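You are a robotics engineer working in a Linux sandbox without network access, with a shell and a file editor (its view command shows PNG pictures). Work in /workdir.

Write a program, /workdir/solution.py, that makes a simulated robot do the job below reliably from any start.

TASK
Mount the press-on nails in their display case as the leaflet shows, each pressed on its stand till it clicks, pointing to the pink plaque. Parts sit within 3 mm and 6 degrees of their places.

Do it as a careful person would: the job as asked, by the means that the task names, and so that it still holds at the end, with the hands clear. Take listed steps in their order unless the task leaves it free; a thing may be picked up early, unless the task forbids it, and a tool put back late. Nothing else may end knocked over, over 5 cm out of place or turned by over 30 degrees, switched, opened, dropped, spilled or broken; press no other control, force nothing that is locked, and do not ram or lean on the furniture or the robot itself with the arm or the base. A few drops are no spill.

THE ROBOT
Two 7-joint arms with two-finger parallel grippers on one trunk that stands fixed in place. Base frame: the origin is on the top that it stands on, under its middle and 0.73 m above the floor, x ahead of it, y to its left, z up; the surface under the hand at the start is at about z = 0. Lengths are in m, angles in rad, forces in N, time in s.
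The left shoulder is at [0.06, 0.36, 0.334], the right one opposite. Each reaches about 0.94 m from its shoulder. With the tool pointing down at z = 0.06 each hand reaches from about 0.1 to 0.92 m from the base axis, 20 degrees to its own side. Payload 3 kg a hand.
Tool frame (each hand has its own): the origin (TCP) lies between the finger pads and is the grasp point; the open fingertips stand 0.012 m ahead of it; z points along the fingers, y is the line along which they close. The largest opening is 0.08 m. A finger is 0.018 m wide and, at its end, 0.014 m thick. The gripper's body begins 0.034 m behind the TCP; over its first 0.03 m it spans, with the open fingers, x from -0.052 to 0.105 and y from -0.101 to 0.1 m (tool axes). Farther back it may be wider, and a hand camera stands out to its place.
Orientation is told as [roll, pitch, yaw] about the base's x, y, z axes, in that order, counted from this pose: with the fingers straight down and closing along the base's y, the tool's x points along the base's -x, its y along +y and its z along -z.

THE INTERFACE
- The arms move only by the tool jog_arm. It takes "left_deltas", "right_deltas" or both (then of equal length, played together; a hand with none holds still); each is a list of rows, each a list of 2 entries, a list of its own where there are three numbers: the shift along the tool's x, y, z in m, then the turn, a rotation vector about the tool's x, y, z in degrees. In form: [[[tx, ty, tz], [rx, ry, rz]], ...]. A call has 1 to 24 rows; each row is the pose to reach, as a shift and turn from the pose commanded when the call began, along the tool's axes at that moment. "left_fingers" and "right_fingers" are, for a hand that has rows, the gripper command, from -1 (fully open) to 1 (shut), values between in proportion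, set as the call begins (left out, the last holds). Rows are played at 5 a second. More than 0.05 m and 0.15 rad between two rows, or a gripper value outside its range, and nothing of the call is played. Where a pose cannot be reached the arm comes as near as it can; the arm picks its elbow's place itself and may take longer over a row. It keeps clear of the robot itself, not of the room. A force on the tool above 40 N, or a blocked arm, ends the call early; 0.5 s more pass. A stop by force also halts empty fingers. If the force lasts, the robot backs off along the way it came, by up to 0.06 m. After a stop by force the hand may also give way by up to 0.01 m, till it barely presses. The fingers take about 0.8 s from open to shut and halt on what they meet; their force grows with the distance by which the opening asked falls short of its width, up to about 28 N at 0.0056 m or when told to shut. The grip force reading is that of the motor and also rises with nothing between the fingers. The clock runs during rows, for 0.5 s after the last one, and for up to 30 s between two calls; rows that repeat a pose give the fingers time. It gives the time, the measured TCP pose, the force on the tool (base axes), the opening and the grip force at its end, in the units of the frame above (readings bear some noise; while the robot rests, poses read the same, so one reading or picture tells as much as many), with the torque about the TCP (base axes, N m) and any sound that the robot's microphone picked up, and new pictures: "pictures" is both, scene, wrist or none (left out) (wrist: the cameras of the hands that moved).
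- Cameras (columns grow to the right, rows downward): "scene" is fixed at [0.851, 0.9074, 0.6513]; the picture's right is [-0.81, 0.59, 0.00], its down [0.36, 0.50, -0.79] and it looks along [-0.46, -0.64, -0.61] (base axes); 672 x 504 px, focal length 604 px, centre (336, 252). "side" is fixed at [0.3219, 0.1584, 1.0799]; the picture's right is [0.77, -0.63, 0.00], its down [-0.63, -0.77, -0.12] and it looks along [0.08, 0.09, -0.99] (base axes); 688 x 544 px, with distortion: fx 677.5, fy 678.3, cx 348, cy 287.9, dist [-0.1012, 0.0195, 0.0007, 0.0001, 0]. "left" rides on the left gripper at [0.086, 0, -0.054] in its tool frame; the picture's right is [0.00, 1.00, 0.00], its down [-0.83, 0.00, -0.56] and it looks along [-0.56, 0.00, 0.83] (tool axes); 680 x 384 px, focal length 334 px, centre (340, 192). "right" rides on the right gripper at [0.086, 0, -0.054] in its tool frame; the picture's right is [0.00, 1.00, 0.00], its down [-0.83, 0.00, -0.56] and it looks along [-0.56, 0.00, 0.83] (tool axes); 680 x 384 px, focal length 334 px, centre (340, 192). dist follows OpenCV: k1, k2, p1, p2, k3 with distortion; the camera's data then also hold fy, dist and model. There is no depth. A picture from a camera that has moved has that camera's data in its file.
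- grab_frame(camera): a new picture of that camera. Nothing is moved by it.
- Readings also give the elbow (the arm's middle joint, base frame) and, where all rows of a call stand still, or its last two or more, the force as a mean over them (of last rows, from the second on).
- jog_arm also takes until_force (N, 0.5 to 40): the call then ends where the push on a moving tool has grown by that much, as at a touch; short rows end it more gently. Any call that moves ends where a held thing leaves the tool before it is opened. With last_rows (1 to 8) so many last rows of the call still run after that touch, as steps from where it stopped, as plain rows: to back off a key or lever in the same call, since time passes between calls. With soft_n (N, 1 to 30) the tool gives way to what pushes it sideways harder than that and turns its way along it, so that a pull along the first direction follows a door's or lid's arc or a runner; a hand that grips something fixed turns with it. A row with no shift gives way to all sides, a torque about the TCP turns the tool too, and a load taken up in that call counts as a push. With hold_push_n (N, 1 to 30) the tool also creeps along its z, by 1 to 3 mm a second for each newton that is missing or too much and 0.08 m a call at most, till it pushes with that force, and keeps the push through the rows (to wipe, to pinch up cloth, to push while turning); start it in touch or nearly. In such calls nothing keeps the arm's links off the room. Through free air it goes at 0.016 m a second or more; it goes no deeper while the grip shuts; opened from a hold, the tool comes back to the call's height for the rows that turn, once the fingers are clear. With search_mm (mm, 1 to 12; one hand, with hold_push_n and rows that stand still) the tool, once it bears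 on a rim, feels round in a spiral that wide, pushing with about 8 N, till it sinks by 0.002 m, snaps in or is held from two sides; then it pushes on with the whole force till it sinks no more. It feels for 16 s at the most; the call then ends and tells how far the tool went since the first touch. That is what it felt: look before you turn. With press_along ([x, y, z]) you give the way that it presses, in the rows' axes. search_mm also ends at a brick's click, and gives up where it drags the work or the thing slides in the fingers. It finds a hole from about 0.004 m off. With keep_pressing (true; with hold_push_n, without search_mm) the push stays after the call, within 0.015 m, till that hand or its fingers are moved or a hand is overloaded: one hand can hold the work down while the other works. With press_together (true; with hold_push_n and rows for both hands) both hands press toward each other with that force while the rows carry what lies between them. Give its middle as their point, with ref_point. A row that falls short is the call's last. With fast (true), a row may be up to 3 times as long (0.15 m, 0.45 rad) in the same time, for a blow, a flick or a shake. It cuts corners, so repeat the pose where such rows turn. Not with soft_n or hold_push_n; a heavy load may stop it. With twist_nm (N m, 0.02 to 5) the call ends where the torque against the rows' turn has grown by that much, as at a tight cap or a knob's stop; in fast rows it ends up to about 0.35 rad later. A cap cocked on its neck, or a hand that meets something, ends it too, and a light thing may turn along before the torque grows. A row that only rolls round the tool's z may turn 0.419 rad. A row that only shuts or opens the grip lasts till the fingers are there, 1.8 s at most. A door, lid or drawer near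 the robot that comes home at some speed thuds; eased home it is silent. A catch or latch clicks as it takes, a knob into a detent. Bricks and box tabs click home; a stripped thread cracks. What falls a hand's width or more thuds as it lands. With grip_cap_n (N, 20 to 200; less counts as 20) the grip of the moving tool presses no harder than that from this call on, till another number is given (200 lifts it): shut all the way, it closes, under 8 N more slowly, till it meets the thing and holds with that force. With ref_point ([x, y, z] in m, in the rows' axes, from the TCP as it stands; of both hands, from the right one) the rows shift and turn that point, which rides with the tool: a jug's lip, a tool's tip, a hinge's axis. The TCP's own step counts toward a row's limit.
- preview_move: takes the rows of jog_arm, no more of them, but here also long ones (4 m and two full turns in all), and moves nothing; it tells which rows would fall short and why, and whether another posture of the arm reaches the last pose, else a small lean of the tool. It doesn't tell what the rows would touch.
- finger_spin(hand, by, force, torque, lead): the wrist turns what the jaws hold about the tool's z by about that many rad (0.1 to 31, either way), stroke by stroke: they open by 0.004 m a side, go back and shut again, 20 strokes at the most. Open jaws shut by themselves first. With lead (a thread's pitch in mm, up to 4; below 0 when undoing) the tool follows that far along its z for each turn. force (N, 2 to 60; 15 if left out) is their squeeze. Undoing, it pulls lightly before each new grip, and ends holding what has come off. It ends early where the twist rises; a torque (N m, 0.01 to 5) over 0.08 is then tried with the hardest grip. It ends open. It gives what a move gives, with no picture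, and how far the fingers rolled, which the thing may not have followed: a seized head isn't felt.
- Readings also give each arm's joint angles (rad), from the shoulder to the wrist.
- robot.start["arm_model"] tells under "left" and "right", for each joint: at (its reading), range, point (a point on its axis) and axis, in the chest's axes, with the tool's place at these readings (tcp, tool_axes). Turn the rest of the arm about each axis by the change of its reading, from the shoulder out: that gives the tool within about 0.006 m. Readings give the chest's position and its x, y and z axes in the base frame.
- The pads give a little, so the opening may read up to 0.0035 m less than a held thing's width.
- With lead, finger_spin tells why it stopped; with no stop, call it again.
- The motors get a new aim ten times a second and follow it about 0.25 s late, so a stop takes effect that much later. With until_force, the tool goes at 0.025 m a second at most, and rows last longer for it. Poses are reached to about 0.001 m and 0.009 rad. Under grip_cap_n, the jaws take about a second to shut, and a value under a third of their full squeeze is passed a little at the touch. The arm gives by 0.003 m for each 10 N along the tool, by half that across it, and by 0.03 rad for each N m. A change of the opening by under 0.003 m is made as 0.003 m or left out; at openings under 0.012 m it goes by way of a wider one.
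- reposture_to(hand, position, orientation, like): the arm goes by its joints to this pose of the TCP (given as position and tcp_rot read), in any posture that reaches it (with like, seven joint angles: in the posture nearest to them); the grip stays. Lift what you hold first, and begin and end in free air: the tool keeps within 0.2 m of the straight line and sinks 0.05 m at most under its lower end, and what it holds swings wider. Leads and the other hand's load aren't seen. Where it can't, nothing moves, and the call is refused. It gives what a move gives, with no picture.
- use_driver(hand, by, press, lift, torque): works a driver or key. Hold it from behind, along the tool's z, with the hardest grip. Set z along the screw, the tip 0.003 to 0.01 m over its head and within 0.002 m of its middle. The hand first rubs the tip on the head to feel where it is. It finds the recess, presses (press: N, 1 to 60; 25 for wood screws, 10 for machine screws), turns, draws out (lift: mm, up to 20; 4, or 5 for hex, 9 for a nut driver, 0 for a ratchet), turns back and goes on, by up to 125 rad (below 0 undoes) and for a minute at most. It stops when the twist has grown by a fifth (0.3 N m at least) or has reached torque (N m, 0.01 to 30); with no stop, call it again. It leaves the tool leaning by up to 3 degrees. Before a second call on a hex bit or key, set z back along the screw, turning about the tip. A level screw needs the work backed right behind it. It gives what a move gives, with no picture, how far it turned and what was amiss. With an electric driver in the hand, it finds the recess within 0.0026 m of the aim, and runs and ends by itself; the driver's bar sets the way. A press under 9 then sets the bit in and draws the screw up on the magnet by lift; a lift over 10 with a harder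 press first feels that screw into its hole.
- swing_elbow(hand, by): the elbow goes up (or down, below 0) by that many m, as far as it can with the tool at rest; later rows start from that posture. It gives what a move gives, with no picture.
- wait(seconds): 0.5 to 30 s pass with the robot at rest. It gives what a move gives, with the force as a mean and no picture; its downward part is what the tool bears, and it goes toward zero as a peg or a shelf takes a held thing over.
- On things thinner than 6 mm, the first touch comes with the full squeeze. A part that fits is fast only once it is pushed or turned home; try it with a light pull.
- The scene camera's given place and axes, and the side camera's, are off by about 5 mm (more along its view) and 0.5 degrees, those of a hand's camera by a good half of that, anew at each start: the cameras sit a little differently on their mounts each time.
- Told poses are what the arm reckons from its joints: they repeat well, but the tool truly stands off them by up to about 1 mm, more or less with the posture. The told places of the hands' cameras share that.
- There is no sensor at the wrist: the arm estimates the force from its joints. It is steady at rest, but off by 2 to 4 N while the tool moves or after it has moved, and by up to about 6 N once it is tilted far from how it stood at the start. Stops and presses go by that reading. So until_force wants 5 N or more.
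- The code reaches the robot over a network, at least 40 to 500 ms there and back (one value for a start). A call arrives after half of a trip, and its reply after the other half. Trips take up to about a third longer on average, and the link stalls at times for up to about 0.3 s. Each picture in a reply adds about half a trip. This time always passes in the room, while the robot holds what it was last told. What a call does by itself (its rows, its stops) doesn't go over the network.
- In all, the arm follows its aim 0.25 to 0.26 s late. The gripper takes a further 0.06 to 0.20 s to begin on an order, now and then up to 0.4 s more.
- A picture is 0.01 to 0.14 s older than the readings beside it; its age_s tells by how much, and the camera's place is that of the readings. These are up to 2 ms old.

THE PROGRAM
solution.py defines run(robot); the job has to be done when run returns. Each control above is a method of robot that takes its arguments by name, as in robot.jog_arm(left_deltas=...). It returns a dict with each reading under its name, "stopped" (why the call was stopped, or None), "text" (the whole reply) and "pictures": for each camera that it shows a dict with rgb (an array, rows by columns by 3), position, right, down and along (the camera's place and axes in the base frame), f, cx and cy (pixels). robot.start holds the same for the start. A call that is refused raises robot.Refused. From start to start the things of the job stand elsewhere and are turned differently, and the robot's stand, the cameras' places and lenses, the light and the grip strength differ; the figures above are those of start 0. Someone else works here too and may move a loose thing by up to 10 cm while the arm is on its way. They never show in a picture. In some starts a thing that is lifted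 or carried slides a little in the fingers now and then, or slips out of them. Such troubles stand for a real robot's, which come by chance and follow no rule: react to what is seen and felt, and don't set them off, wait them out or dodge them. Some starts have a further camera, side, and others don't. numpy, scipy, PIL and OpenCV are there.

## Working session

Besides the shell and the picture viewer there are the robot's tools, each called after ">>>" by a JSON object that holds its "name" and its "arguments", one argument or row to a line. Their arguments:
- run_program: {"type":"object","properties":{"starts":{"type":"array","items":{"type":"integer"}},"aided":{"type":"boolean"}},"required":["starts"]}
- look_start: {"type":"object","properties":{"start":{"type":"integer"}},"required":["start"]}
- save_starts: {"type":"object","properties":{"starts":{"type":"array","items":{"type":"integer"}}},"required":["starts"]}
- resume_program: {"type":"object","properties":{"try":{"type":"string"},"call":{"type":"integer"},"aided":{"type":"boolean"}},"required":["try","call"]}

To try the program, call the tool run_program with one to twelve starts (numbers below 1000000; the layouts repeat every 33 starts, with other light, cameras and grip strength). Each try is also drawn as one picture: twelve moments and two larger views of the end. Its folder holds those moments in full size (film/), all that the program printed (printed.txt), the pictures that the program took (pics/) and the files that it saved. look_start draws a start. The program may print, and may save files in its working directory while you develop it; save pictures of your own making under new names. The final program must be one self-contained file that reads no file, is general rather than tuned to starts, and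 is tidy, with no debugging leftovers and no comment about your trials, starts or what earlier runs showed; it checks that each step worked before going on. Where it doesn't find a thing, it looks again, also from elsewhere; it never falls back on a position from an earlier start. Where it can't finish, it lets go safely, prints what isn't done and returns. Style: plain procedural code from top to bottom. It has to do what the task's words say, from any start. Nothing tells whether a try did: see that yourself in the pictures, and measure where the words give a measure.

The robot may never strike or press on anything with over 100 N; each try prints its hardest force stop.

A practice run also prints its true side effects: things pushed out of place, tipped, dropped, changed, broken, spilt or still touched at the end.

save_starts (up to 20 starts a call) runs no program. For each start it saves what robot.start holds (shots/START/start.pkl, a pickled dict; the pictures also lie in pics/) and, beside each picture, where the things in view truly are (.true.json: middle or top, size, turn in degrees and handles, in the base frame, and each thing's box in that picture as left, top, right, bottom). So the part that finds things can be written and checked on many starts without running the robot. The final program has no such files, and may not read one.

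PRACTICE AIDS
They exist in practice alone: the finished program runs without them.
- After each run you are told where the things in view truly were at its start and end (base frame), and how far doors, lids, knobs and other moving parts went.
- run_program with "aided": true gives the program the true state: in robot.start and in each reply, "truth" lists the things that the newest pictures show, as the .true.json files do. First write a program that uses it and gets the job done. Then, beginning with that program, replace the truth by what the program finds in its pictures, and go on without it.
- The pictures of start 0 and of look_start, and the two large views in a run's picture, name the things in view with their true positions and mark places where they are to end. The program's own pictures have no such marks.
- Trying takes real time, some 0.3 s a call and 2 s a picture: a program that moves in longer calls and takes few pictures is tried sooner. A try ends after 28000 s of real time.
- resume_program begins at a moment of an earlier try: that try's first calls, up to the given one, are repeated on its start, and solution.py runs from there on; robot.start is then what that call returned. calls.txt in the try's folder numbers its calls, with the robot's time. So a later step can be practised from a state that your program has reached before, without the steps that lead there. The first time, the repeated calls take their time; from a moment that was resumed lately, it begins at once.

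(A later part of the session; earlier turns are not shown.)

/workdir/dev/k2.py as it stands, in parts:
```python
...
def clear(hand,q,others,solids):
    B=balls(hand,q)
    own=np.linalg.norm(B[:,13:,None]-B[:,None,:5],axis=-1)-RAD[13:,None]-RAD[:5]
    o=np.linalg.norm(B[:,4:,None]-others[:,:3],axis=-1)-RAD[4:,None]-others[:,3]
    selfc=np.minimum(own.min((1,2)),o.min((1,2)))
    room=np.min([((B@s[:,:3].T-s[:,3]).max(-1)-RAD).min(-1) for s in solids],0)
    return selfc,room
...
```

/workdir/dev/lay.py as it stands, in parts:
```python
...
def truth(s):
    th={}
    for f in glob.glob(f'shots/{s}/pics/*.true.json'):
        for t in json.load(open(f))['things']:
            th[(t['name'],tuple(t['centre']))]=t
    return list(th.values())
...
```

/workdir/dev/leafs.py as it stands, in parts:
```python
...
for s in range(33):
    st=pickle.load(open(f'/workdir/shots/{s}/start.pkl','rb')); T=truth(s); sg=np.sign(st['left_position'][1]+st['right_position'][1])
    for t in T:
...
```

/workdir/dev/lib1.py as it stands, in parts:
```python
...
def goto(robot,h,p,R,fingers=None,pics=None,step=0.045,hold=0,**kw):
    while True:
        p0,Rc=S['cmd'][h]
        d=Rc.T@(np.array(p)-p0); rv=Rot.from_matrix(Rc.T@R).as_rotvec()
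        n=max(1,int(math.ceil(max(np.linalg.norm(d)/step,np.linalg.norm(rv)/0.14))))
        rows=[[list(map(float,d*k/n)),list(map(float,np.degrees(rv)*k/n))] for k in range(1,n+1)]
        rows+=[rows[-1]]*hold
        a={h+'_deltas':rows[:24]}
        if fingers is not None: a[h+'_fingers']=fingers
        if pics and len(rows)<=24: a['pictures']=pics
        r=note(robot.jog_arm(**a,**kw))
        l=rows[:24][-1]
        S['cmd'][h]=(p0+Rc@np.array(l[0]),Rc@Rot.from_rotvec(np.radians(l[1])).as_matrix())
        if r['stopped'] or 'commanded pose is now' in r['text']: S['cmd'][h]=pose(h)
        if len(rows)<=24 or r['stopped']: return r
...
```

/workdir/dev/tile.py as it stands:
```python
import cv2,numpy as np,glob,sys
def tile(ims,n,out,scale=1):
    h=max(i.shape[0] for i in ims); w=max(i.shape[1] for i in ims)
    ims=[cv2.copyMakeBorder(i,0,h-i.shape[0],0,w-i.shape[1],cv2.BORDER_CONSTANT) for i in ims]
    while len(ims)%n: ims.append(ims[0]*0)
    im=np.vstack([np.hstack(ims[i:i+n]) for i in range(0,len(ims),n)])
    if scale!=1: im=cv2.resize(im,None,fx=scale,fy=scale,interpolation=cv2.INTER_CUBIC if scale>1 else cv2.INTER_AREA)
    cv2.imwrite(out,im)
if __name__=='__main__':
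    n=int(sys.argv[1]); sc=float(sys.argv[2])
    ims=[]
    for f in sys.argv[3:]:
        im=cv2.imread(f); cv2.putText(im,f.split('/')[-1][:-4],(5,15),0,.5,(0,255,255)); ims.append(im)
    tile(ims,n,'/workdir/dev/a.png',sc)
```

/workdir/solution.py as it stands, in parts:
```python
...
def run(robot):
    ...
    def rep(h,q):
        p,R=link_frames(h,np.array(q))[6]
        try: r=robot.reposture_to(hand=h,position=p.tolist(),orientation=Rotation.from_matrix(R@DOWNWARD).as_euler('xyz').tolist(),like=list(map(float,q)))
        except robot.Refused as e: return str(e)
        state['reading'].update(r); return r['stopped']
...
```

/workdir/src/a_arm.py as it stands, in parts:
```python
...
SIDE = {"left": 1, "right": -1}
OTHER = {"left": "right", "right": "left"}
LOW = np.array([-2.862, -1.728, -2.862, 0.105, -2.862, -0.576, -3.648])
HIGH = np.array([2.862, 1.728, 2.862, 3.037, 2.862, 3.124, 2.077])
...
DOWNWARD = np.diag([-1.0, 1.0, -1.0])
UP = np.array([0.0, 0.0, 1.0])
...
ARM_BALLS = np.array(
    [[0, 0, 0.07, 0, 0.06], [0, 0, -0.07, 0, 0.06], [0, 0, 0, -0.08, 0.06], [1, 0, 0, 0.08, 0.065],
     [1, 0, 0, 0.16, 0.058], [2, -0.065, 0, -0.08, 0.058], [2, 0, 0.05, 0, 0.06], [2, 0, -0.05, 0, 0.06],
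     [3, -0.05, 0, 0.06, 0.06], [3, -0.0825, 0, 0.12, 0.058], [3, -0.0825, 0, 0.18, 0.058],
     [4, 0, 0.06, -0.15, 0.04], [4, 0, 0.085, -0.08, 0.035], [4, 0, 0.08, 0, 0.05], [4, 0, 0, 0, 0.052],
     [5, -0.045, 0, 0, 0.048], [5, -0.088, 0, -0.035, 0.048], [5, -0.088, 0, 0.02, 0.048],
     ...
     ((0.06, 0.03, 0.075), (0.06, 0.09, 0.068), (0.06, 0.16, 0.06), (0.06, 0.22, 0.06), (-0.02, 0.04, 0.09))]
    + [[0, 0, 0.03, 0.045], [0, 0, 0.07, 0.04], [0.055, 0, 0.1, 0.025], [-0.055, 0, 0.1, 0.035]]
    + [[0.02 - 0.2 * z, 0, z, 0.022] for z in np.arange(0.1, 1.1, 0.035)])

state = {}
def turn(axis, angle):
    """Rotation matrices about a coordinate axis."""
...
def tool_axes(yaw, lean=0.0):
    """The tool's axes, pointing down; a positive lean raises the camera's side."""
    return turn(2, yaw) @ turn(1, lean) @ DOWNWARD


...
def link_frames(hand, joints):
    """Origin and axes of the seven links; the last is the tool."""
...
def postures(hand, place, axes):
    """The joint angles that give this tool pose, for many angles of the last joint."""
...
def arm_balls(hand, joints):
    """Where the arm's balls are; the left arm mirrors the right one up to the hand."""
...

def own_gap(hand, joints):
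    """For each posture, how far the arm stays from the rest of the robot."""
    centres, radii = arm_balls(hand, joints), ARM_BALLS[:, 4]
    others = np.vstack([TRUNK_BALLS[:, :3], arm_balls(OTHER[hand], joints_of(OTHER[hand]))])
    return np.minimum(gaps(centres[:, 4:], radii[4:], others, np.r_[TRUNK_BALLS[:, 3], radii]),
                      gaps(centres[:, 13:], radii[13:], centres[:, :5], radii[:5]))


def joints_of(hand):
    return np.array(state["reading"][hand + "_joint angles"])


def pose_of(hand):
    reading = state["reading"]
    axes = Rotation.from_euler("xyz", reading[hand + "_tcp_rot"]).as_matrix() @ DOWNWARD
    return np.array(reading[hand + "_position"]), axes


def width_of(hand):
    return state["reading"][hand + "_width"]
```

View /workdir/dev/a.png

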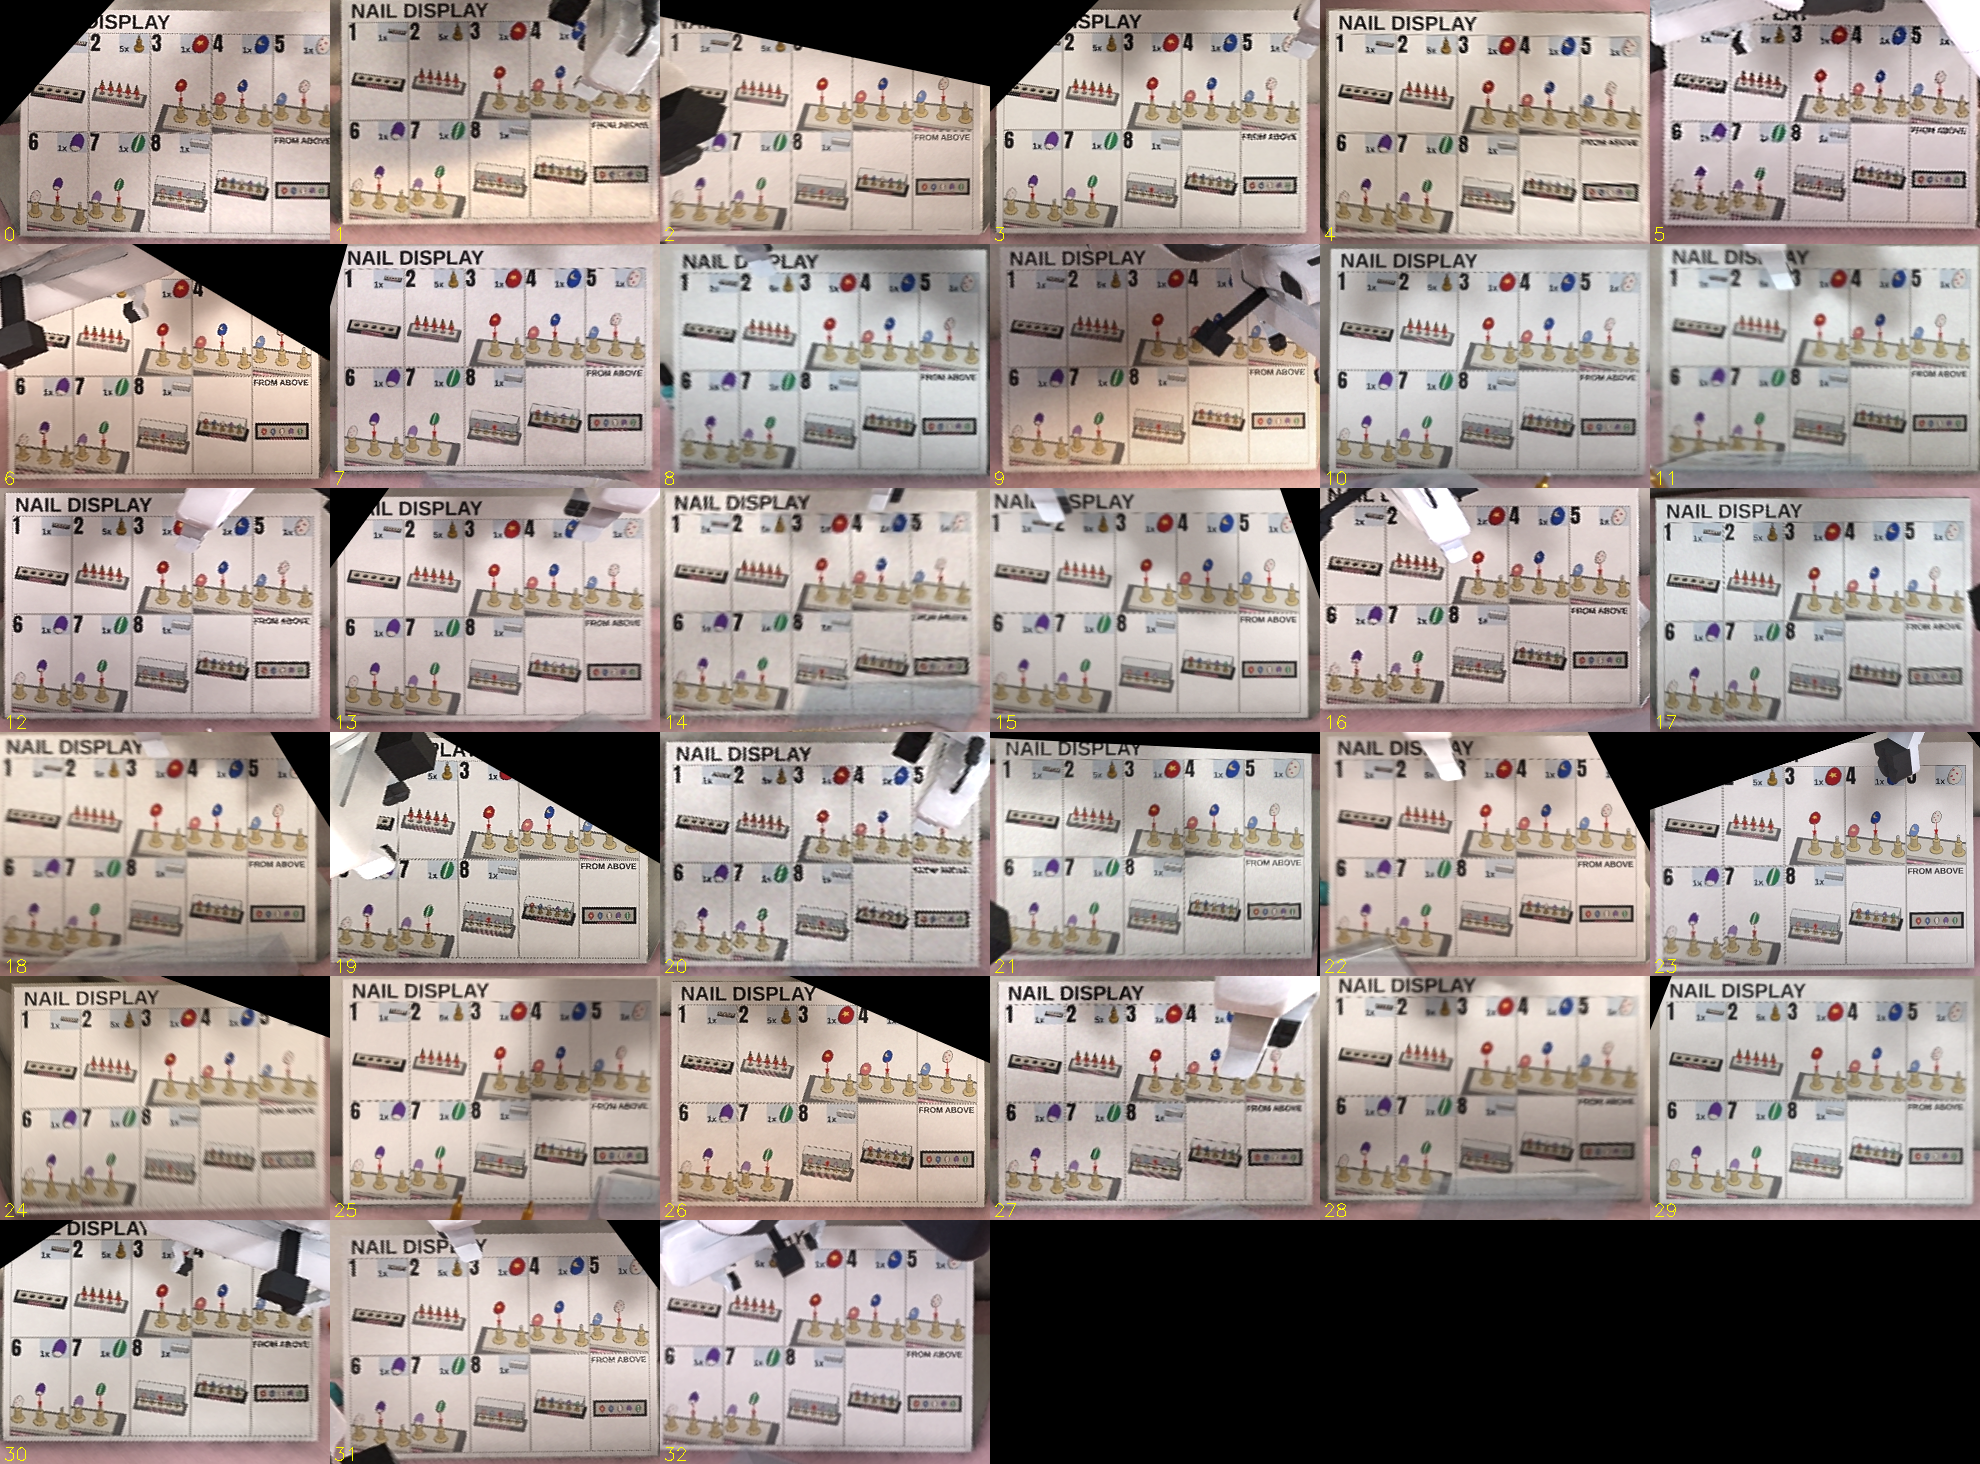

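```bash
cd /workdir
python3 - <<'EOF'
s=open('src/a_arm.py').read()
s=s.replace('''    + [[0, 0, 0.03, 0.045], [0, 0, 0.07, 0.04], [0.055, 0, 0.1, 0.025], [-0.055, 0, 0.1, 0.035]]
    + [[0.02 - 0.2 * z, 0, z, 0.022] for z in np.arange(0.1, 1.1, 0.035)])''','''    + [[0.02 - 0.2 * z, 0, z, 0.015] for z in np.arange(0.1, 1.1, 0.035)])''')
open('src/a_arm.py','w').write(s)
EOF
cat > src/b_move.py <<'EOF'


# ---------------------------------------------------------------- the room

NAILS = ("red", "blue", "white", "purple", "green")  # as in the leaflet, from the left behind the plaque
SIZES = {"leaflet": (0.42, 0.193, 0.265), "base": (0.226, 0.07, 0.021), "rack": (0.124, 0.16, 0.01),
         "cover": (0.21, 0.054, 0.068), "stand": (0.022, 0.022, 0.046), "nail": (0.018, 0.028, 0.033)}
PITCH = 0.038
HOLE_FLOOR = 0.014
WALL = 0.56
HOVER = 0.125


class Trouble(Exception):
    """A step didn't go as it should."""


def kind_of(name):
    return "nail" if name in NAILS else name.split()[0]


def room_point(along, inward, height=0.0):
    """A point given along the wall and toward it."""
    return along * state["along"] + inward * state["inward"] + height * UP


def on_thing(pose, points):
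    """Points in a thing's own axes, in the base frame; a pose is x, y and yaw."""
    return np.asarray(points, float) @ turn(2, pose[2]).T + (pose[0], pose[1], 0)


def hole_place(base, index):
    return on_thing(base, ((index - 2) * PITCH, 0, 0))


def block(pose, size, lean=0.0):
    """The six planes that bound a box on the table; its front may lean back."""
    own = np.array([[1, 0, 0], [-1, 0, 0], [0, 1, 0], [0, -1, 0], [0, 0, 1], [0, -math.cos(lean), math.sin(lean)]])
    touching = on_thing(pose, np.sign(own) * size * (0.5, 0.5, 0) + np.outer(own[:, 2] == 1, UP * size[2]))
    normals = own @ turn(2, pose[2]).T
    return np.c_[normals, (normals * touching).sum(1)]


def solids(things):
    """Everything that an arm has to keep clear of."""
    facing = math.atan2(state["along"][1], state["along"][0])
    found = [block((*room_point(0.3, WALL + 0.5)[:2], facing), (3, 1, 2)),
             block((*room_point(0.3, WALL)[:2], facing), (3, 0.22, 0.13)),
             np.array([[*-state["inward"], -0.4]] * 3 + [[0, 0, -1, -0.65]] * 3),
             block((0, 0, 0), (0.08, 0.08, 0.09)), block((-0.005, 0, 0), (0.16, 0.045, 0.112))]
    if "leaflet" not in things:
        found += [block((*room_point(0.45, WALL)[:2], facing), (0.8, 0.55, 0.27)),
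                  block((0, 0, 0), (3, 3, 0.07))]
    for name, pose in things.items():
        found.append(block(pose, SIZES[kind_of(name)], 0.52 if name == "leaflet" else 0.0))
    if "base" in things:
        for index in state["seated"]:
            size = (0.018, 0.032, 0.062) if NAILS[index] in state["mounted"] else (0.014, 0.014, 0.06)
            found.append(block((*hole_place(things["base"], index)[:2], things["base"][2]), size))
    return np.array(found)


def without(*names):
    return {name: pose for name, pose in state["things"].items() if name not in names}


def distance_to(planes, points):
    """How far each point is from the nearest of these solids."""
    over = points @ planes[..., :3].reshape(-1, 3).T - planes[..., 3].ravel()
    return over.reshape(points.shape[:-1] + planes.shape[:2]).max(-1).min(-1)


def finger_balls(opening):
    return np.array([[0, side * (opening / 2 + out), z, radius] for side in (1, -1)
                     for out, z, radius in ((0.007, 0.004, 0.008), (0.013, -0.018, 0.014))])


def room_gap(hand, joints, planes, carried):
    """For each posture, how far the arm and the balls that it carries stay from the room."""
    place, axes = link_frames(hand, joints)[6]
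    arm = arm_balls(hand, joints)[:, 3:]
    centres = np.concatenate([arm, place[:, None] + carried[:, :3] @ axes.swapaxes(1, 2)], 1)
    gap = (distance_to(planes, centres) - np.r_[ARM_BALLS[3:, 4], carried[:, 3]]).min(1)
    return np.minimum(gap, (arm[..., 2] - ARM_BALLS[3:, 4]).min(1))


# ---------------------------------------------------------------- choosing postures

def rest_posture(hand):
    """Folded out of the other arm's way."""
    if hand == state["near"]:
        return np.array([-1.3, -0.1, 0, 2.3, 0, 0.95, -0.8])
    return np.array([0.15, -0.95, 0, 2.85, 0, 1.25, -0.6])


def strain(hand, joints, planes, carried):
    """How awkward each posture is; infinite where it can't be used."""
    slack = np.minimum(joints - LOW, HIGH - joints).min(1)
    own = own_gap(hand, joints, rest_posture(OTHER[hand]))
    room = room_gap(hand, joints, planes, carried)
    cost = (4 * np.maximum(0.25 - slack, 0) + 30 * np.maximum(0.05 - own, 0) + 40 * np.maximum(0.015 - room, 0)
            + 0.5 * np.maximum(np.abs(joints[:, 4]) - 0.8, 0) + 0.3 * np.abs(joints[:, 2])
            + 3 * np.maximum(0.8 - joints[:, 3], 0))
    return np.where((slack > 0.05) & (own > 0.028) & (room > 0.003), cost, np.inf)


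def usable_postures(hand, place, axes, planes, carried):
    joints = postures(hand, place, axes)
    joints = joints[np.abs(joints[:, 2]) < 1.5]
    if not len(joints):
        return joints, np.zeros(0)
    cost = strain(hand, joints, planes, carried)
    return joints[np.isfinite(cost)], cost[np.isfinite(cost)]


def reach(hand, place, axes, planes, opening):
    """The cost of working at a pose, and the posture from which to go down to it."""
    low, low_cost = usable_postures(hand, place, axes, planes, finger_balls(opening))
    if not len(low):
        return np.inf, None
    high, high_cost = usable_postures(hand, hover_over(place), axes, planes, finger_balls(opening))
    if not len(high):
        return np.inf, None
    change = np.abs(low[:, None] - high).max(-1)
    cost = low_cost[:, None] + 0.5 * high_cost + 2 * np.maximum(change - 0.3, 0)
    return cost.min(), high[cost.min(0).argmin()]


def hover_over(place):
    return np.array([place[0], place[1], max(HOVER, place[2] + 0.06)])


# ---------------------------------------------------------------- moving

def act(control, **arguments):
    reply = getattr(state["robot"], control)(**arguments)
    state["reading"].update(reply)
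    return reply


def route(hand, goal, rng):
    """Postures that lead to the goal clear of everything, by straight joint moves."""
    start = joints_of(hand)
    load = state["load"][hand]
    planes = solids(without(load and load["name"]))
    carried = np.vstack([finger_balls(width_of(hand))] + ([load["balls"]] if load else []))

    def spare(joints):
        own = own_gap(hand, joints, joints_of(OTHER[hand]))
        return np.minimum(own - 0.04, room_gap(hand, joints, planes, carried) - 0.025)

    ends = np.array([start, goal])
    tight = np.minimum(spare(ends), 0) - 0.002

    def is_clear(a, b):
        joints = np.linspace(a, b, int(np.abs(b - a).max() / 0.04) + 2)
        needed = np.minimum((tight + 0.04 * np.abs(joints[:, None] - ends).max(-1)).min(1), 0)
        tips = link_frames(hand, joints)[6][0]
        astray = np.linalg.norm(tips - np.linspace(tips[0], tips[-1], len(tips)), axis=1).max()
        over_table = not load or (tips @ state["inward"]).min() > min(-0.22, (tips[[0, -1]] @ state["inward"]).min())- 0.01
        return (astray < 0.17 and tips[:, 2].min() > tips[[0, -1], 2].min() - 0.035 and over_table
                and (spare(joints) >= needed).all())

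    if is_clear(start, goal):
        return [goal]
    for spread in (0.15, 0.3, 0.6, 1.0):
        via = start + rng.uniform(-0.2, 1.2, (1500, 1)).clip(0, 1) * (goal - start) + rng.normal(0, spread, (1500, 7))
        via = via[((via > LOW + 0.05) & (via < HIGH - 0.05)).all(1)]
        nodes = np.vstack([ends, via[spare(via) > 0.005][:90]])
        tips, axes = link_frames(hand, nodes)[6]
        cost = np.linalg.norm(nodes[:, None] - nodes, axis=-1) + 2 + axes[:, 2, 2] + 3 * tips[:, 2]
        checked = set()
        for _ in range(400):
            before = dijkstra(cost, indices=0, return_predecessors=True)[1]
            if before[1] < 0:
                break
            chain = [1]
            while chain[0]:
                chain.insert(0, before[chain[0]])
            for a, b in zip(chain, chain[1:]):
                if (a, b) not in checked and not is_clear(nodes[a], nodes[b]):
                    cost[a, b] = cost[b, a] = 0
                    break
                checked.add((a, b))
            else:
                return list(nodes[chain[1:]])
    raise Trouble(f"no clear way for the {hand} arm")


def travel(hand, goal):
    """Take the arm through free air into a posture."""
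    for _ in range(3):
        try:
            for joints in route(hand, goal, state["rng"]):
                place, axes = link_frames(hand, joints)[6]
                reply = act("reposture_to", hand=hand, position=place.tolist(), like=joints.tolist(),
                            orientation=Rotation.from_matrix(axes @ DOWNWARD).as_euler("xyz").tolist())
                state["aim"][hand] = pose_of(hand) if reply["stopped"] else (place, axes)
                if reply["stopped"]:
                    raise Trouble(f"the {hand} arm was stopped on its way: {reply['stopped']}")
            return
        except state["robot"].Refused:
            continue
    raise Trouble(f"the {hand} arm refuses the posture")


def rows_to(hand, places, axes, step):
    """Rows that lead the tool straight through some places while it turns to these axes."""
    start, start_axes = state["aim"][hand]
    spin = Rotation.from_matrix(start_axes.T @ axes).as_rotvec(degrees=True)
    points = [start]
    for place in places:
        count = int(max(np.linalg.norm(place - points[-1]) / step, np.linalg.norm(spin) / 6)) + 1
        points += list(np.linspace(points[-1], place, count + 1)[1:])
    shares = np.linspace(0, 1, len(points))
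    return [[(start_axes.T @ (point - start)).tolist(), (spin * share).tolist()]
            for point, share in zip(points[1:], shares[1:])]


def move(hand, *places, axes=None, step=0.02, opening=None, **options):
    """Move the tool straight through some places and let it come to rest."""
    axes = state["aim"][hand][1] if axes is None else axes
    rows = rows_to(hand, places, axes, step)
    if opening is not None:
        options[hand + "_fingers"] = float(np.clip(1 - opening / 0.04, -1, 1))
    reply = act("jog_arm", **{hand + "_deltas": rows + rows[-1:]}, **options)
    arrived = not reply["stopped"] and np.linalg.norm(pose_of(hand)[0] - places[-1]) < 0.004
    state["aim"][hand] = (places[-1], axes) if arrived else pose_of(hand)
    return reply


def set_fingers(hand, opening, **options):
    return move(hand, state["aim"][hand][0], opening=opening, **options)


def make_room_for(hand):
    """Fold the other arm away."""
    other = OTHER[hand]
    if np.abs(joints_of(other) - rest_posture(other)).max() > 0.3:
        travel(other, rest_posture(other))


def begin(robot):
    """The hands start over the work, so the wall is on the side away from them."""
    reading = dict(robot.start)
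    side = 1 if reading["left_position"][1] + reading["right_position"][1] > 0 else -1
    state.clear()
    state.update(robot=robot, reading=reading, near="left" if side > 0 else "right", things={}, seated=[], mounted=[],
                 along=np.array([1, side, 0]) / math.sqrt(2), inward=np.array([1, -side, 0]) / math.sqrt(2),
                 load={"left": None, "right": None}, rng=np.random.default_rng(0))
    state["aim"] = {hand: pose_of(hand) for hand in SIDE}
EOF
python3 - <<'EOF'
s=open('/workdir/src/a_arm.py').read()
s=s.replace('def own_gap(hand, joints):','def own_gap(hand, joints, other_joints):').replace('arm_balls(OTHER[hand], joints_of(OTHER[hand]))','arm_balls(OTHER[hand], other_joints)')
open('/workdir/src/a_arm.py','w').write(s)
EOF
cat > src/c_look.py <<'EOF'


# ---------------------------------------------------------------- taking pictures

CAMERA_PLACE = np.array([0.086, 0, -0.054])
CAMERA_TILT = 0.594
CAMERA_AXES = np.array([[0, 1, 0], [-math.cos(CAMERA_TILT), 0, -math.sin(CAMERA_TILT)],
                        [-math.sin(CAMERA_TILT), 0, math.cos(CAMERA_TILT)]])


def viewing_posture(hand, target, distance, yaws, leans):
    """The handiest posture in which the hand's camera looks at a point."""
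    planes = solids(state["things"])
    best = np.inf, None
    for yaw in yaws:
        for rank, lean in enumerate(leans):
            axes = tool_axes(yaw, lean)
            place = target - axes @ (CAMERA_PLACE + distance * CAMERA_AXES[2])
            joints, cost = usable_postures(hand, place, axes, planes, finger_balls(0.1))
            if len(joints):
                cost = cost + 0.4 * rank + 0.15 * np.linalg.norm(joints - joints_of(hand), axis=1)
                if cost.min() < best[0]:
                    best = cost.min(), joints[cost.argmin()]
    if best[1] is None:
        raise Trouble("no posture to look from")
    return best[1]
EOF
cat > dev/dbg.py <<'EOF'


# ---- development only
import pickle, time
class Logged:
    def __init__(s,r): s.r=r; s.start=r.start; s.Refused=r.Refused; s.n=0; s.f=open('log.txt','w'); s.truth=r.start.get('truth')
    def __getattr__(s,name):
        def f(**kw):
            s.n+=1
            a={k:((len(v),np.round(v[-1],4).tolist()) if k.endswith('deltas') else np.round(v,3).tolist() if isinstance(v,(list,float)) else v) for k,v in kw.items()}
            try: r=getattr(s.r,name)(**kw)
            except s.Refused as e:
                print(s.n,name,a,'REFUSED',e,file=s.f,flush=True); raise
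            h='left' if 'left' in str(kw) else 'right'
            extra=[l for l in r['text'].split('\n') if not l.startswith(('left_','left e','left j','right_','chest','time','stops so'))]
            print(s.n,name,a,'->',r.get('time'),r.get(h+'_position'),r.get(h+'_tcp_rot'),'F',r.get(h+'_wrist_force'),'w',r.get(h+'_width'),r.get(h+'_joint angles'),[e[:160] for e in extra] if name!='grab_frame' else '',file=s.f,flush=True)
            if 'truth' in r: s.truth=r['truth']
            return r
        return f
def log(*a): print('#',*a,file=state['robot'].f,flush=True)
RECS=[]
def record(tag,hand,**more):
    RECS.append(dict(tag=tag,n=state['robot'].n,hand=hand,pose=pose_of(hand),width=width_of(hand),truth=state['robot'].truth,near=state['near'],**more))
    pickle.dump(RECS,open('recs.pkl','wb'))
TRUE={'nail display base':'base','clear cover':'cover','leaflet':'leaflet','nail drying block':'rack'}
def true_things(T):
    out={}; k=0
    for t in T:
        n=TRUE.get(t['name']) or (t['name'].split()[0] if 'tip' in t['name'] else None)
        if t['name']=='nail stand': n='stand %d'%k; k+=1
        if n: out[n]=np.array([*t['centre'][:2],math.radians(t['yaw'])])
    if 'rack' not in out and 'green' in out:
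        g=out['green']; out['rack']=np.r_[on_thing(g,(0,0.0,0))[:2],g[2]]+np.r_[turn(2,g[2])[:2,:2]@(0,0.052),0]
    return out
EOF
cat > dev/exp_survey.py <<'EOF'

def shot(tag,hand,**more):
    act('grab_frame',camera=hand); record(tag,hand,**more)
def run(robot):
    begin(Logged(robot)); near=state['near']; far=OTHER[near]
    seen=list(robot.start['truth'])
    for h in SIDE:
        if pose_of(h)[0][2]<0.34: move(h,pose_of(h)[0]*(1,1,0)+0.34*UP)
    make_room_for(near)
    yaws=np.arange(0,6.28,math.pi/6)
    for t,n in ((.68,-.07),(.68,.18),(.4,.18),(.12,.18),(.12,-.07),(.4,-.07)):
        travel(near,viewing_posture(near,room_point(t,n),.44,yaws,(.59,.4,.2)))
        shot('survey',near); seen+=state['robot'].truth
    w=math.atan2(state['inward'][1],state['inward'][0])
    travel(near,viewing_posture(near,room_point(.45,.42,.1),.5,(w,w-.3,w+.3),(0,-.2,.2)))
    shot('leaflet',near); seen+=state['robot'].truth
    T=list({(t['name'],tuple(t['centre'])):t for t in seen}.values()); pickle.dump(T,open('truth.pkl','wb'))
    state['things']=th=true_things(T)
    jobs=[(c,[*th[c][:2],.031],[th[c][2]+math.pi/2,th[c][2]-math.pi/2],.025) for c in NAILS]
    jobs+=[(n,[*th[n][:2],.028],yaws,.035) for n in ('stand 0','stand 3') if n in th]
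    jobs+=[('base',hole_place(th['base'],k)+UP*.042,yaws,.02) for k in (0,3)]
    jobs+=[('cover',[*th['cover'][:2],.05],[th['cover'][2],th['cover'][2]+math.pi],.08)]
    out=[]
    for name,p,ys,w in jobs:
        p=np.array(p); planes=solids(without(name,'rack' if name in NAILS else '',*(NAILS if name in NAILS else ())))
        o=[(reach(h,p,tool_axes(y,l),planes,w),h,y,l) for h in SIDE for y in ys for l in (0,.25)]
        (c,q),h,y,l=min(o,key=lambda o:o[0][0]+(o[1]==far)*1.0+o[3]*2)
        out.append('%s %s%.1f'%(name[:2],h[0],c))
        if q is None: continue
        try:
            make_room_for(h); travel(h,q)
        except Trouble as e: out.append(str(e)); continue
        set_fingers(h,w); shot('hover '+name,h)
        if name in NAILS:
            r=move(h,p+UP*.008,until_force=10)
            if r['stopped'] or np.linalg.norm(pose_of(h)[0]-p-UP*.008)>.003: out.append('SHORT')
            shot('low '+name,h); move(h,hover_over(p))
    print(' '.join(out))
EOF
cat > dev/build.py <<'EOF'
import sys,glob
parts=sorted(glob.glob('/workdir/src/*.py'))+['/workdir/dev/%s.py'%a for a in sys.argv[1:]]
open('/workdir/solution.py','w').write(''.join(open(p).read() for p in parts))
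EOF
python3 dev/build.py dbg exp_survey
cat > dev/fake.py <<'EOF'
# kinematic stand-in for the robot, to try the planning offline
import sys,pickle,time; sys.path.insert(0,'/workdir'); sys.path.insert(0,'/workdir/dev')
import numpy as np, solution as S
from lay import truth
from scipy.spatial.transform import Rotation
class Fake:
    class Refused(Exception): pass
    def __init__(s,n):
        s.start=pickle.load(open(f'/workdir/shots/{n}/start.pkl','rb')); s.start['truth']=truth(n); s.r={k:v for k,v in s.start.items() if k!='pictures'}; s.hops=0
    def set(s,h,q):
        p,R=S.link_frames(h,np.array(q))[6]; s.r.update({h+'_joint angles':list(q),h+'_position':p.tolist(),h+'_tcp_rot':Rotation.from_matrix(R@S.DOWNWARD).as_euler('xyz').tolist(),'stopped':None,'text':''})
    def reposture_to(s,hand,like,**k): s.set(hand,like); s.hops+=1; return dict(s.r)
    def grab_frame(s,**k): return {'text':''}
    def jog_arm(s,**k):
        h='left' if 'left_deltas' in k else 'right'; d,rv=k[h+'_deltas'][-1]; q0=np.array(s.r[h+'_joint angles']); p,R=S.link_frames(h,q0)[6]
        q=S.postures(h,p+R@d,R@Rotation.from_rotvec(rv,degrees=True).as_matrix()); s.set(h,q[np.abs(q-q0).sum(1).argmin()] if len(q) else q0)
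        if h+'_fingers' in k: s.r[h+'_width']=(1-k[h+'_fingers'])*.04
        return dict(s.r)
if __name__=='__main__':
    import os
    for n in map(int,sys.argv[1:]):
        os.chdir('/workdir'); f=Fake(n); os.chdir('/tmp'); t=time.time(); print(n,end=' ')
        try: S.run(f)
        except S.Trouble as e: print('TROUBLE',e)
        print('    hops',f.hops,'%.0fs'%(time.time()-t))
EOF
export OMP_NUM_THREADS=1; python3 dev/fake.py $(seq 0 16) > /tmp/f1.txt 2>&1 & OMP_NUM_THREADS=1 python3 dev/fake.py $(seq 17 32) > /tmp/f2.txt 2>&1; wait; cat /tmp/f1.txt /tmp/f2.txt | paste - - | cut -c1-230
```

```text
0 re r0.2 bl r1.8 wh linf pu r1.0 gr linf st r0.3 st l0.0 ba l4.0 ba r0.1 co l0.0	    hops 33 6s
1 re linf bl l0.4 wh r0.1 pu l0.4 gr r0.0 st l0.0 st l0.0 ba l0.8 ba r0.0 co l0.1	    hops 34 11s
2 re r0.1 bl r0.3 wh r1.8 pu r0.2 gr r0.9 st linf st l0.0 ba l0.0 ba l0.2 co r0.0	    hops 26 5s
3 re l0.0 bl l0.2 wh l0.5 pu l0.0 gr l0.1 st l0.0 st l0.0 ba linf ba l1.7 co l0.5	    hops 20 2s
4 re r0.1 bl l4.4 wh linf pu r0.3 gr linf st l0.0 st l0.3 ba l1.1 ba linf co l0.0	    hops 30 5s
5 re l0.1 bl r1.1 no clear way for the right arm wh r0.0 pu linf gr r0.3 st l0.0 st l0.4 ba r0.0 ba r0.3 co l0.0	    hops 32 13s
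6 re l0.2 bl r0.6 no clear way for the right arm wh r0.0 pu linf gr r0.2 st l0.0 st l0.0 ba l0.0 ba r0.1 co l0.0	    hops 27 8s
7 re l0.0 bl linf wh l0.4 pu l0.0 gr l0.5 st l0.0 st r0.0 ba l0.8 ba l0.1 co l0.0	    hops 23 5s
8 re r0.0 bl r0.0 wh r0.0 pu r0.0 gr r0.0 st linf st l0.4 ba r0.4 ba r0.3 co r0.0	    hops 26 7s
9 TROUBLE no clear way for the left arm	    hops 0 1s
10 TROUBLE no clear way for the right arm	    hops 0 2s
11 re r0.1 bl r0.1 wh r0.2 pu r0.0 gr r0.1 st r1.8 st r0.3 ba r0.0 ba l0.0 co r0.0	    hops 25 6s
12 re l0.0 bl l0.1 wh linf pu l0.0 gr linf st linf st l0.6 ba l0.0 ba l0.0 co r0.0	    hops 21 4s
13 re r0.2 bl r1.0 wh linf pu r1.1 gr r0.4 st l0.0 st r0.6 ba l0.0 ba r0.0 co l0.0	    hops 37 14s
14 re l0.2 bl linf wh r0.2 pu l0.1 gr linf st l0.2 st r0.4 ba l0.0 ba l0.0 co l0.0	    hops 33 9s
15 re r0.0 bl r0.0 wh r0.0 pu r0.0 gr r0.0 st linf st l0.1 ba l0.3 ba r0.4 co r0.0	    hops 25 7s
16 re r0.0 bl r0.3 wh r0.6 pu r0.0 gr r0.1 st l0.0 st linf ba r0.0 ba r0.3 co r0.0	    hops 23 4s
17 re r0.4 bl r1.4 wh r0.0 pu linf gr r0.5 st r0.7 st l0.0 ba l0.0 ba l0.0 co l0.0	    hops 30 4s
18 re r0.0 bl r0.2 wh r0.1 pu r0.0 gr r0.2 st r0.5 st l1.7 no clear way for the left arm ba l0.3 ba l0.1 co r0.0	    hops 25 10s
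19 re r0.2 bl r0.8 wh l1.2 pu r0.5 gr r1.5 st r0.6 st r0.0 ba l0.0 ba l0.0 co r0.0	    hops 33 8s
20 re l0.1 bl r0.1 wh l0.4 pu l0.2 gr r0.0 st l1.0 st l0.0 ba linf ba r0.5 co l0.0	    hops 37 10s
21 re r0.0 bl r0.3 wh r0.2 pu r0.0 gr r0.1 st r0.1 st r0.1 ba l0.0 ba l0.6 co r0.0	    hops 26 5s
22 re r0.0 bl r0.0 wh r0.0 pu r0.0 gr r0.0 st l0.1 st l1.0 ba l0.0 ba l0.0 co r0.0	    hops 27 5s
23 re l0.0 bl l0.0 wh l0.5 pu l0.0 gr l0.2 st l0.2 st l0.0 ba linf ba r0.5 co l0.0	    hops 24 5s
24 re l0.2 bl linf wh r0.0 pu l0.2 gr r0.3 st l0.1 st l0.1 ba l0.5 ba l0.1 co l0.0	    hops 30 5s
25 re l0.0 bl l0.0 wh l1.0 pu l0.0 gr l0.1 st l0.0 st l0.0 ba r0.1 ba l2.1 co l0.0	    hops 26 5s
26 re r0.0 bl r0.1 wh r0.1 pu r0.0 gr r0.2 st l0.2 st linf ba l0.3 ba l1.6 co r0.3	    hops 26 8s
27 re l0.2 bl linf wh r0.0 pu l0.1 gr r0.0 st l0.1 st l0.5 ba l0.3 ba r0.2 co l0.0	    hops 34 8s
28 re l0.0 bl linf wh l0.5 pu l0.0 gr linf st l0.4 st l0.0 ba r0.2 ba r0.7 co l0.0	    hops 23 5s
29 re l0.9 bl r0.5 wh r0.0 pu linf gr r0.1 st l0.0 st l0.0 ba l0.0 ba l0.0 co l0.0	    hops 25 4s
30 re r0.0 bl r0.0 wh r0.2 pu r0.0 gr r0.0 st l0.0 st linf ba r0.0 ba r0.0 co r0.0	    hops 25 4s
31 re r0.0 bl r0.3 wh r0.2 pu r0.0 gr r0.1 st l0.0 st l0.5 ba l0.0 ba r2.2 co r0.0	    hops 27 5s
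32 re l0.0 bl l0.5 wh l0.1 pu l0.0 gr l0.1 st l0.0 st r0.3 ba r0.0 ba l0.0 co l0.0	    hops 25 6s
```

```bash
cd /workdir && cat > dev/exp2.py <<'EOF'

def shot(tag,hand,**more):
    act('grab_frame',camera=hand); record(tag,hand,**more)
def run(robot):
    begin(Logged(robot)); h=state['near']; far=OTHER[h]
    state['things']=th=true_things(robot.start['truth'])
    move(far,room_point(.25,.22,.33))
    make_room_for(h)
    yaws=np.arange(0,6.28,math.pi/6); w=math.atan2(state['inward'][1],state['inward'][0])
    for t,n,z,l in ((.45,.58,.62,-1.0),(.3,.58,.62,-1.3),(.0,.58,.6,-1.0)):
        try: travel(h,viewing_posture(h,room_point(t,n,z),.5,(w,w-.3,w+.3,w-.6),(l,l+.2,l-.2))); shot('shelf',h)
        except Trouble as e: print(e)
    for y in (math.pi,-2.0,2.3):
        try: travel(h,viewing_posture(h,np.array([0.03,0,.1]),.25,(y,y-.2,y+.2),(0.3,0,.5))); shot('pole',h)
        except Trouble as e: print(e)
    # drag the rack
    rack=th['rack']; p=on_thing(rack,(0,0,.024)); R=tool_axes(rack[2]+math.pi/2)
    o=[(reach(h,p,tool_axes(y),solids(without('rack',*NAILS)),.08),y) for y in (rack[2]+math.pi/2,rack[2]-math.pi/2)]
    (c,q),y=min(o,key=lambda o:o[0][0]); travel(h,q); set_fingers(h,.08,pictures='wrist')
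    def tr(): print({k:(v[:2].tolist(),round(math.degrees(v[2]))) for k,v in true_things(state['robot'].truth).items() if k in('rack','red','blue')},[t['tilt'] for t in state['robot'].truth if 'tip' in t['name']],pose_of(h)[0],state['reading'][h+'_wrist_force'])
    tr(); move(h,p+UP*.01); r=move(h,p-UP*.01,until_force=6,pictures='wrist'); tr()
    p1=pose_of(h)[0]; move(h,p1+(0.05,-0.03,0),axes=tool_axes(y+.3),step=.006,hold_push_n=8,pictures='wrist'); tr()
    move(h,p1,axes=tool_axes(y),step=.006,hold_push_n=8,pictures='wrist'); tr()
    move(h,hover_over(p)+UP*.05,pictures='wrist'); tr()
    # is the bracket solid?
    set_fingers(h,0); 
    r=move(h,np.array([0.16,0.02,.2]),axes=tool_axes(0.2+math.pi*round((y-.2)/math.pi))); print(pose_of(h)[0])
    r=move(h,np.array([0.11,0.0,.09]),until_force=6); print(pose_of(h)[0],r['stopped'])
    r=move(h,np.array([0.05,0.0,.09]),until_force=6,pictures='both'); print(pose_of(h)[0],r['stopped'],r['text'][-300:])
    move(h,np.array([0.2,0.02,.15]))
EOF
python3 dev/build.py dbg exp2
```

```text
(no output)
```

>>> {"name": "run_program", "arguments": {
  "starts": [10],
  "aided": true
}}

```text
start 10: the program ran to its end; ended at 50 s after 28 calls; force stops 1, the hardest at 40 N; side effects: none; picture: runs/020_start10/film.png
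truly, at the start (base frame, m): nail display base middle [0.335, 0.227, 0.011], turned -142.0 degrees; nail stand middle [0.38, 0.43, 0.023], turned -101.0 degrees; nail stand middle [0.422, 0.347, 0.023], turned 30.0 degrees; nail stand middle [0.538, 0.453, 0.023], turned 38.0 degrees; nail stand middle [0.589, 0.326, 0.023], turned -153.0 degrees; nail stand middle [0.484, 0.084, 0.023], turned -94.0 degrees; clear cover middle [0.63, 0.277, 0.034], turned -132.0 degrees; red nail tip middle [0.301, -0.035, 0.03], turned -120.0 degrees; blue nail tip middle [0.192, -0.043, 0.03], turned -120.0 degrees; white nail tip middle [0.236, 0.024, 0.03], turned 60.0 degrees; purple nail tip middle [0.282, -0.075, 0.03], turned 60.0 degrees; green nail tip middle [0.212, -0.009, 0.031], turned -120.0 degrees; leaflet middle [0.591, -0.036, 0.133], turned -144.0 degrees
truly, at the end (base frame, m): nail display base middle [0.335, 0.227, 0.011], turned -142.0 degrees; nail stand middle [0.38, 0.43, 0.023], turned -101.0 degrees; nail stand middle [0.422, 0.347, 0.023], turned 30.0 degrees; nail stand middle [0.538, 0.453, 0.023], turned 38.0 degrees; nail stand middle [0.589, 0.326, 0.023], turned -153.0 degrees; nail stand middle [0.484, 0.084, 0.023], turned -94.0 degrees; clear cover middle [0.63, 0.277, 0.034], turned -132.0 degrees; red nail tip middle [0.304, -0.036, 0.03], turned -116.0 degrees; blue nail tip middle [0.197, -0.053, 0.03], turned -116.0 degrees; white nail tip middle [0.234, 0.017, 0.03], turned 64.0 degrees; purple nail tip middle [0.289, -0.077, 0.03], turned 64.0 degrees; green nail tip middle [0.214, -0.017, 0.03], turned -116.0 degrees; nail drying block middle [0.26, -0.04, 0.016], turned -116.0 degrees; nail polish bottle middle [0.265, -0.47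, 0.037], turned -149.0 degrees; leaflet middle [0.604, -0.037, 0.133], turned -143.0 degrees; nail polish bottle middle [0.209, -0.576, 0.037], turned -128.0 degrees
{'red': ([0.301, -0.035], -120), 'blue': ([0.192, -0.043], -120), 'rack': ([0.257, -0.035], -120)} [0, 0, 0, 0, 0] [ 0.2571 -0.0349  0.1251] [0.6, -1.4, -1.3]
{'red': ([0.301, -0.035], -120), 'blue': ([0.192, -0.043], -120), 'rack': ([0.257, -0.035], -120)} [1, 1, 1, 1, 1] [ 0.2568 -0.0344  0.0216] [1.0, -1.0, -1.7]
{'red': ([0.344, -0.054], -105), 'blue': ([0.241, -0.09], -105), 'rack': ([0.302, -0.065], -105)} [1, 3, 3, 4, 4] [ 0.3061 -0.0656  0.0216] [-3.6, -1.1, 9.5]
{'red': ([0.305, -0.037], -116), 'blue': ([0.197, -0.054], -116), 'rack': ([0.261, -0.04], -116)} [2, 6, 7, 9, 10] [ 0.2588 -0.0363  0.0216] [4.8, -4.1, 4.8]
{'red': ([0.304, -0.036], -116), 'blue': ([0.197, -0.053], -116), 'rack': ([0.26, -0.04], -116)} [3, 7, 8, 11, 12] [ 0.257  -0.0357  0.172 ] [1.9, -1.8, -0.7]
[0.1601 0.0199 0.1971]
[0.1117 0.0005 0.0909] None
[0.1118 0.0005 0.0911] None gles: [0.159, -0.948, -0.007, 2.85, -0.007, 1.248, -0.595]
right_elbow: [-0.1459, -0.394, 0.585]
left joints allow a turn about the tool's z of: [0.0, -0.349]
chest position: [-0.0001, 0.0002, 0.334]
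chest axes: [[1.0, 0.0, 0.0], [0.0, 1.0, 0.0], [0.0, 0.0, 1.0]]
stops so far: 1, the hardest at 40 N
```

```bash
cd /workdir && cut -c1-330 runs/020_start10/log.txt | sed -n '1,4p;20,28p'; ls runs/020_start10/pics/*.png | tr '\n' ' '; python3 dev/tile.py 3 0.9 $(ls runs/020_start10/pics/*.png | grep -v 000_ | head -6) $(ls runs/020_start10/pics/*.png | tail -4|head -3)
```

```text
1 jog_arm {'right_deltas': (15, [[0.2537, -0.0764, 0.0018], [0.0, 0.0, 0.0]])} -> 3.6 [0.3328, 0.0207, 0.3298] [0.0, 0.0, -0.002] F [1.3, 0.3, 0.0] w 0.0801 [0.764, -0.236, 0.176, 2.335, 0.047, 1.038, 0.913] ["right joints allow a turn about the tool's z of: [1.222, -4.712]"]
2 reposture_to {'hand': 'right', 'position': [0.258, -0.244, 0.237], 'like': [0.334, -0.614, 0.291, 2.853, 0.033, 1.331, 0.269], 'orientation': [-0.271, 0.384, 0.199]} -> 5.5 [0.2587, -0.2436, 0.2373] [-0.269, 0.384, 0.199] F [-1.2, 1.7, -0.5] w 0.0801 [0.333, -0.614, 0.29, 2.854, 0.035, 1.33, 0.267] []
3 reposture_to {'hand': 'right', 'position': [0.324, -0.32, 0.331], 'like': [0.15, -0.95, 0.0, 2.85, 0.0, 1.25, -0.6], 'orientation': [0.005, 0.007, 0.75]} -> 7.4 [0.3246, -0.3199, 0.3308] [0.005, 0.007, 0.752] F [0.2, 2.1, -1.4] w 0.0801 [0.159, -0.948, -0.007, 2.85, -0.007, 1.248, -0.595] []
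4 reposture_to {'hand': 'left', 'position': [0.44, 0.197, 0.652], 'like': [0.323, -0.843, -0.018, 2.363, 0.574, 0.767, -0.718], 'orientation': [0.0, -1.0, -0.785]} -> 9.1 [0.4396, 0.1966, 0.6518] [0.009, -0.993, -0.791] F [1.3, -2.8, -0.9] w 0.0801 [0.328, -0.843, -0.021, 2.36, 0.557, 0.768, -0.707] []
20 jog_arm {'left_deltas': (3, [[0.0, 0.0, 0.02], [0.0, 0.0, 0.0]]), 'until_force': 6, 'pictures': 'wrist'} -> 29.5 [0.2568, -0.0344, 0.0216] [0.0, 0.003, -0.526] F [1.0, -1.0, -1.7] w 0.0801 [1.119, 0.408, -0.007, 2.546, 0.026, 0.188, 0.562] ['stopped in row 2 (left hand): the force on the tool passed its limit at 40 N (the rea
21 jog_arm {'left_deltas': (11, [[-0.0583, -0.0008, -0.0002], [0.026, -0.1706, -17.3263]]), 'hold_push_n': 8, 'pictures': 'wrist'} -> 32.4 [0.3061, -0.0656, 0.0216] [0.002, 0.0, -0.225] F [-3.6, -1.1, 9.5] w 0.0799 [1.131, 0.485, -0.066, 2.382, 0.11, 0.279, 0.742] []
22 jog_arm {'left_deltas': (11, [[0.0554, 0.0182, 0.0], [0.0, 0.0, 17.1887]]), 'hold_push_n': 8, 'pictures': 'wrist'} -> 35.2 [0.2588, -0.0363, 0.0216] [0.0, -0.005, -0.518] F [4.8, -4.1, 4.8] w 0.0799 [1.126, 0.414, -0.016, 2.541, 0.017, 0.183, 0.578] []
23 jog_arm {'left_deltas': (9, [[-0.0005, -0.0004, -0.1534], [0.0, 0.0, 0.0]]), 'pictures': 'wrist'} -> 37.6 [0.257, -0.0357, 0.172] [0.002, -0.002, -0.52] F [1.9, -1.8, -0.7] w 0.0801 [1.115, -0.033, -0.005, 2.585, -0.005, 0.588, 0.593] []
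24 jog_arm {'left_deltas': (2, [[0.0, 0.0, 0.0], [0.0, 0.0, 0.0]]), 'left_fingers': 1.0} -> 39.3 [0.257, -0.0357, 0.1719] [0.002, -0.002, -0.52] F [1.9, -1.8, -0.7] w 0.0 [1.115, -0.031, -0.005, 2.585, -0.005, 0.588, 0.593] []
25 jog_arm {'left_deltas': (8, [[0.1115, -0.0009, -0.025], [0.0, 0.0, -41.4592]])} -> 41.5 [0.1601, 0.0199, 0.1971] [0.002, 0.002, 0.197] F [0.4, 0.0, -0.8] w 0.0 [1.126, -0.358, 0.176, 2.841, 0.103, 0.658, 1.408] []
26 jog_arm {'left_deltas': (8, [[0.053, -0.0097, 0.11], [0.0, 0.0, 0.0]]), 'until_force': 6} -> 46.8 [0.1117, 0.0005, 0.0909] [0.002, 0.003, 0.196] F [1.3, -1.0, -0.2] w 0.0 [1.126, 0.04, 0.291, 2.836, -0.033, 0.269, 1.646] ["left hand out of reach, approached as far as the arm can: row 7 (row 7: the arm would meet the robot's b
27 jog_arm {'left_deltas': (5, [[0.0588, 0.0119, 0.0], [0.0, 0.0, 0.0]]), 'until_force': 6, 'pictures': 'both'} -> 47.5 [0.1118, 0.0005, 0.0911] [0.002, 0.003, 0.196] F [1.3, -1.1, -0.3] w 0.0 [1.126, 0.04, 0.291, 2.836, -0.033, 0.269, 1.646] ["left hand out of reach, approached as far as the arm can: row 1 (row 1: the arm would
28 jog_arm {'left_deltas': (7, [[-0.0901, 0.0021, -0.0592], [0.0, 0.0, 0.0]])} -> 49.6 [0.1993, 0.0209, 0.15] [0.002, 0.002, 0.196] F [1.2, 1.1, 0.1] w 0.0 [1.018, -0.171, 0.178, 2.827, 0.07, 0.485, 1.328] []
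runs/020_start10/pics/000_left.png runs/020_start10/pics/000_right.png runs/020_start10/pics/000_scene.png runs/020_start10/pics/000_side.png runs/020_start10/pics/006_left.png runs/020_start10/pics/009_left.png runs/020_start10/pics/011_left.png runs/020_start10/pics/013_left.png runs/020_start10/pics/016_left.png runs/020_start10/pics/019_left.png runs/020_start10/pics/022_left.png runs/020_start10/pics/024_left.png runs/020_start10/pics/025_left.png runs/020_start10/pics/027_left.png runs/020_start10/pics/028_left.png runs/020_start10/pics/034_left.png runs/020_start10/pics/034_scene.png 
```

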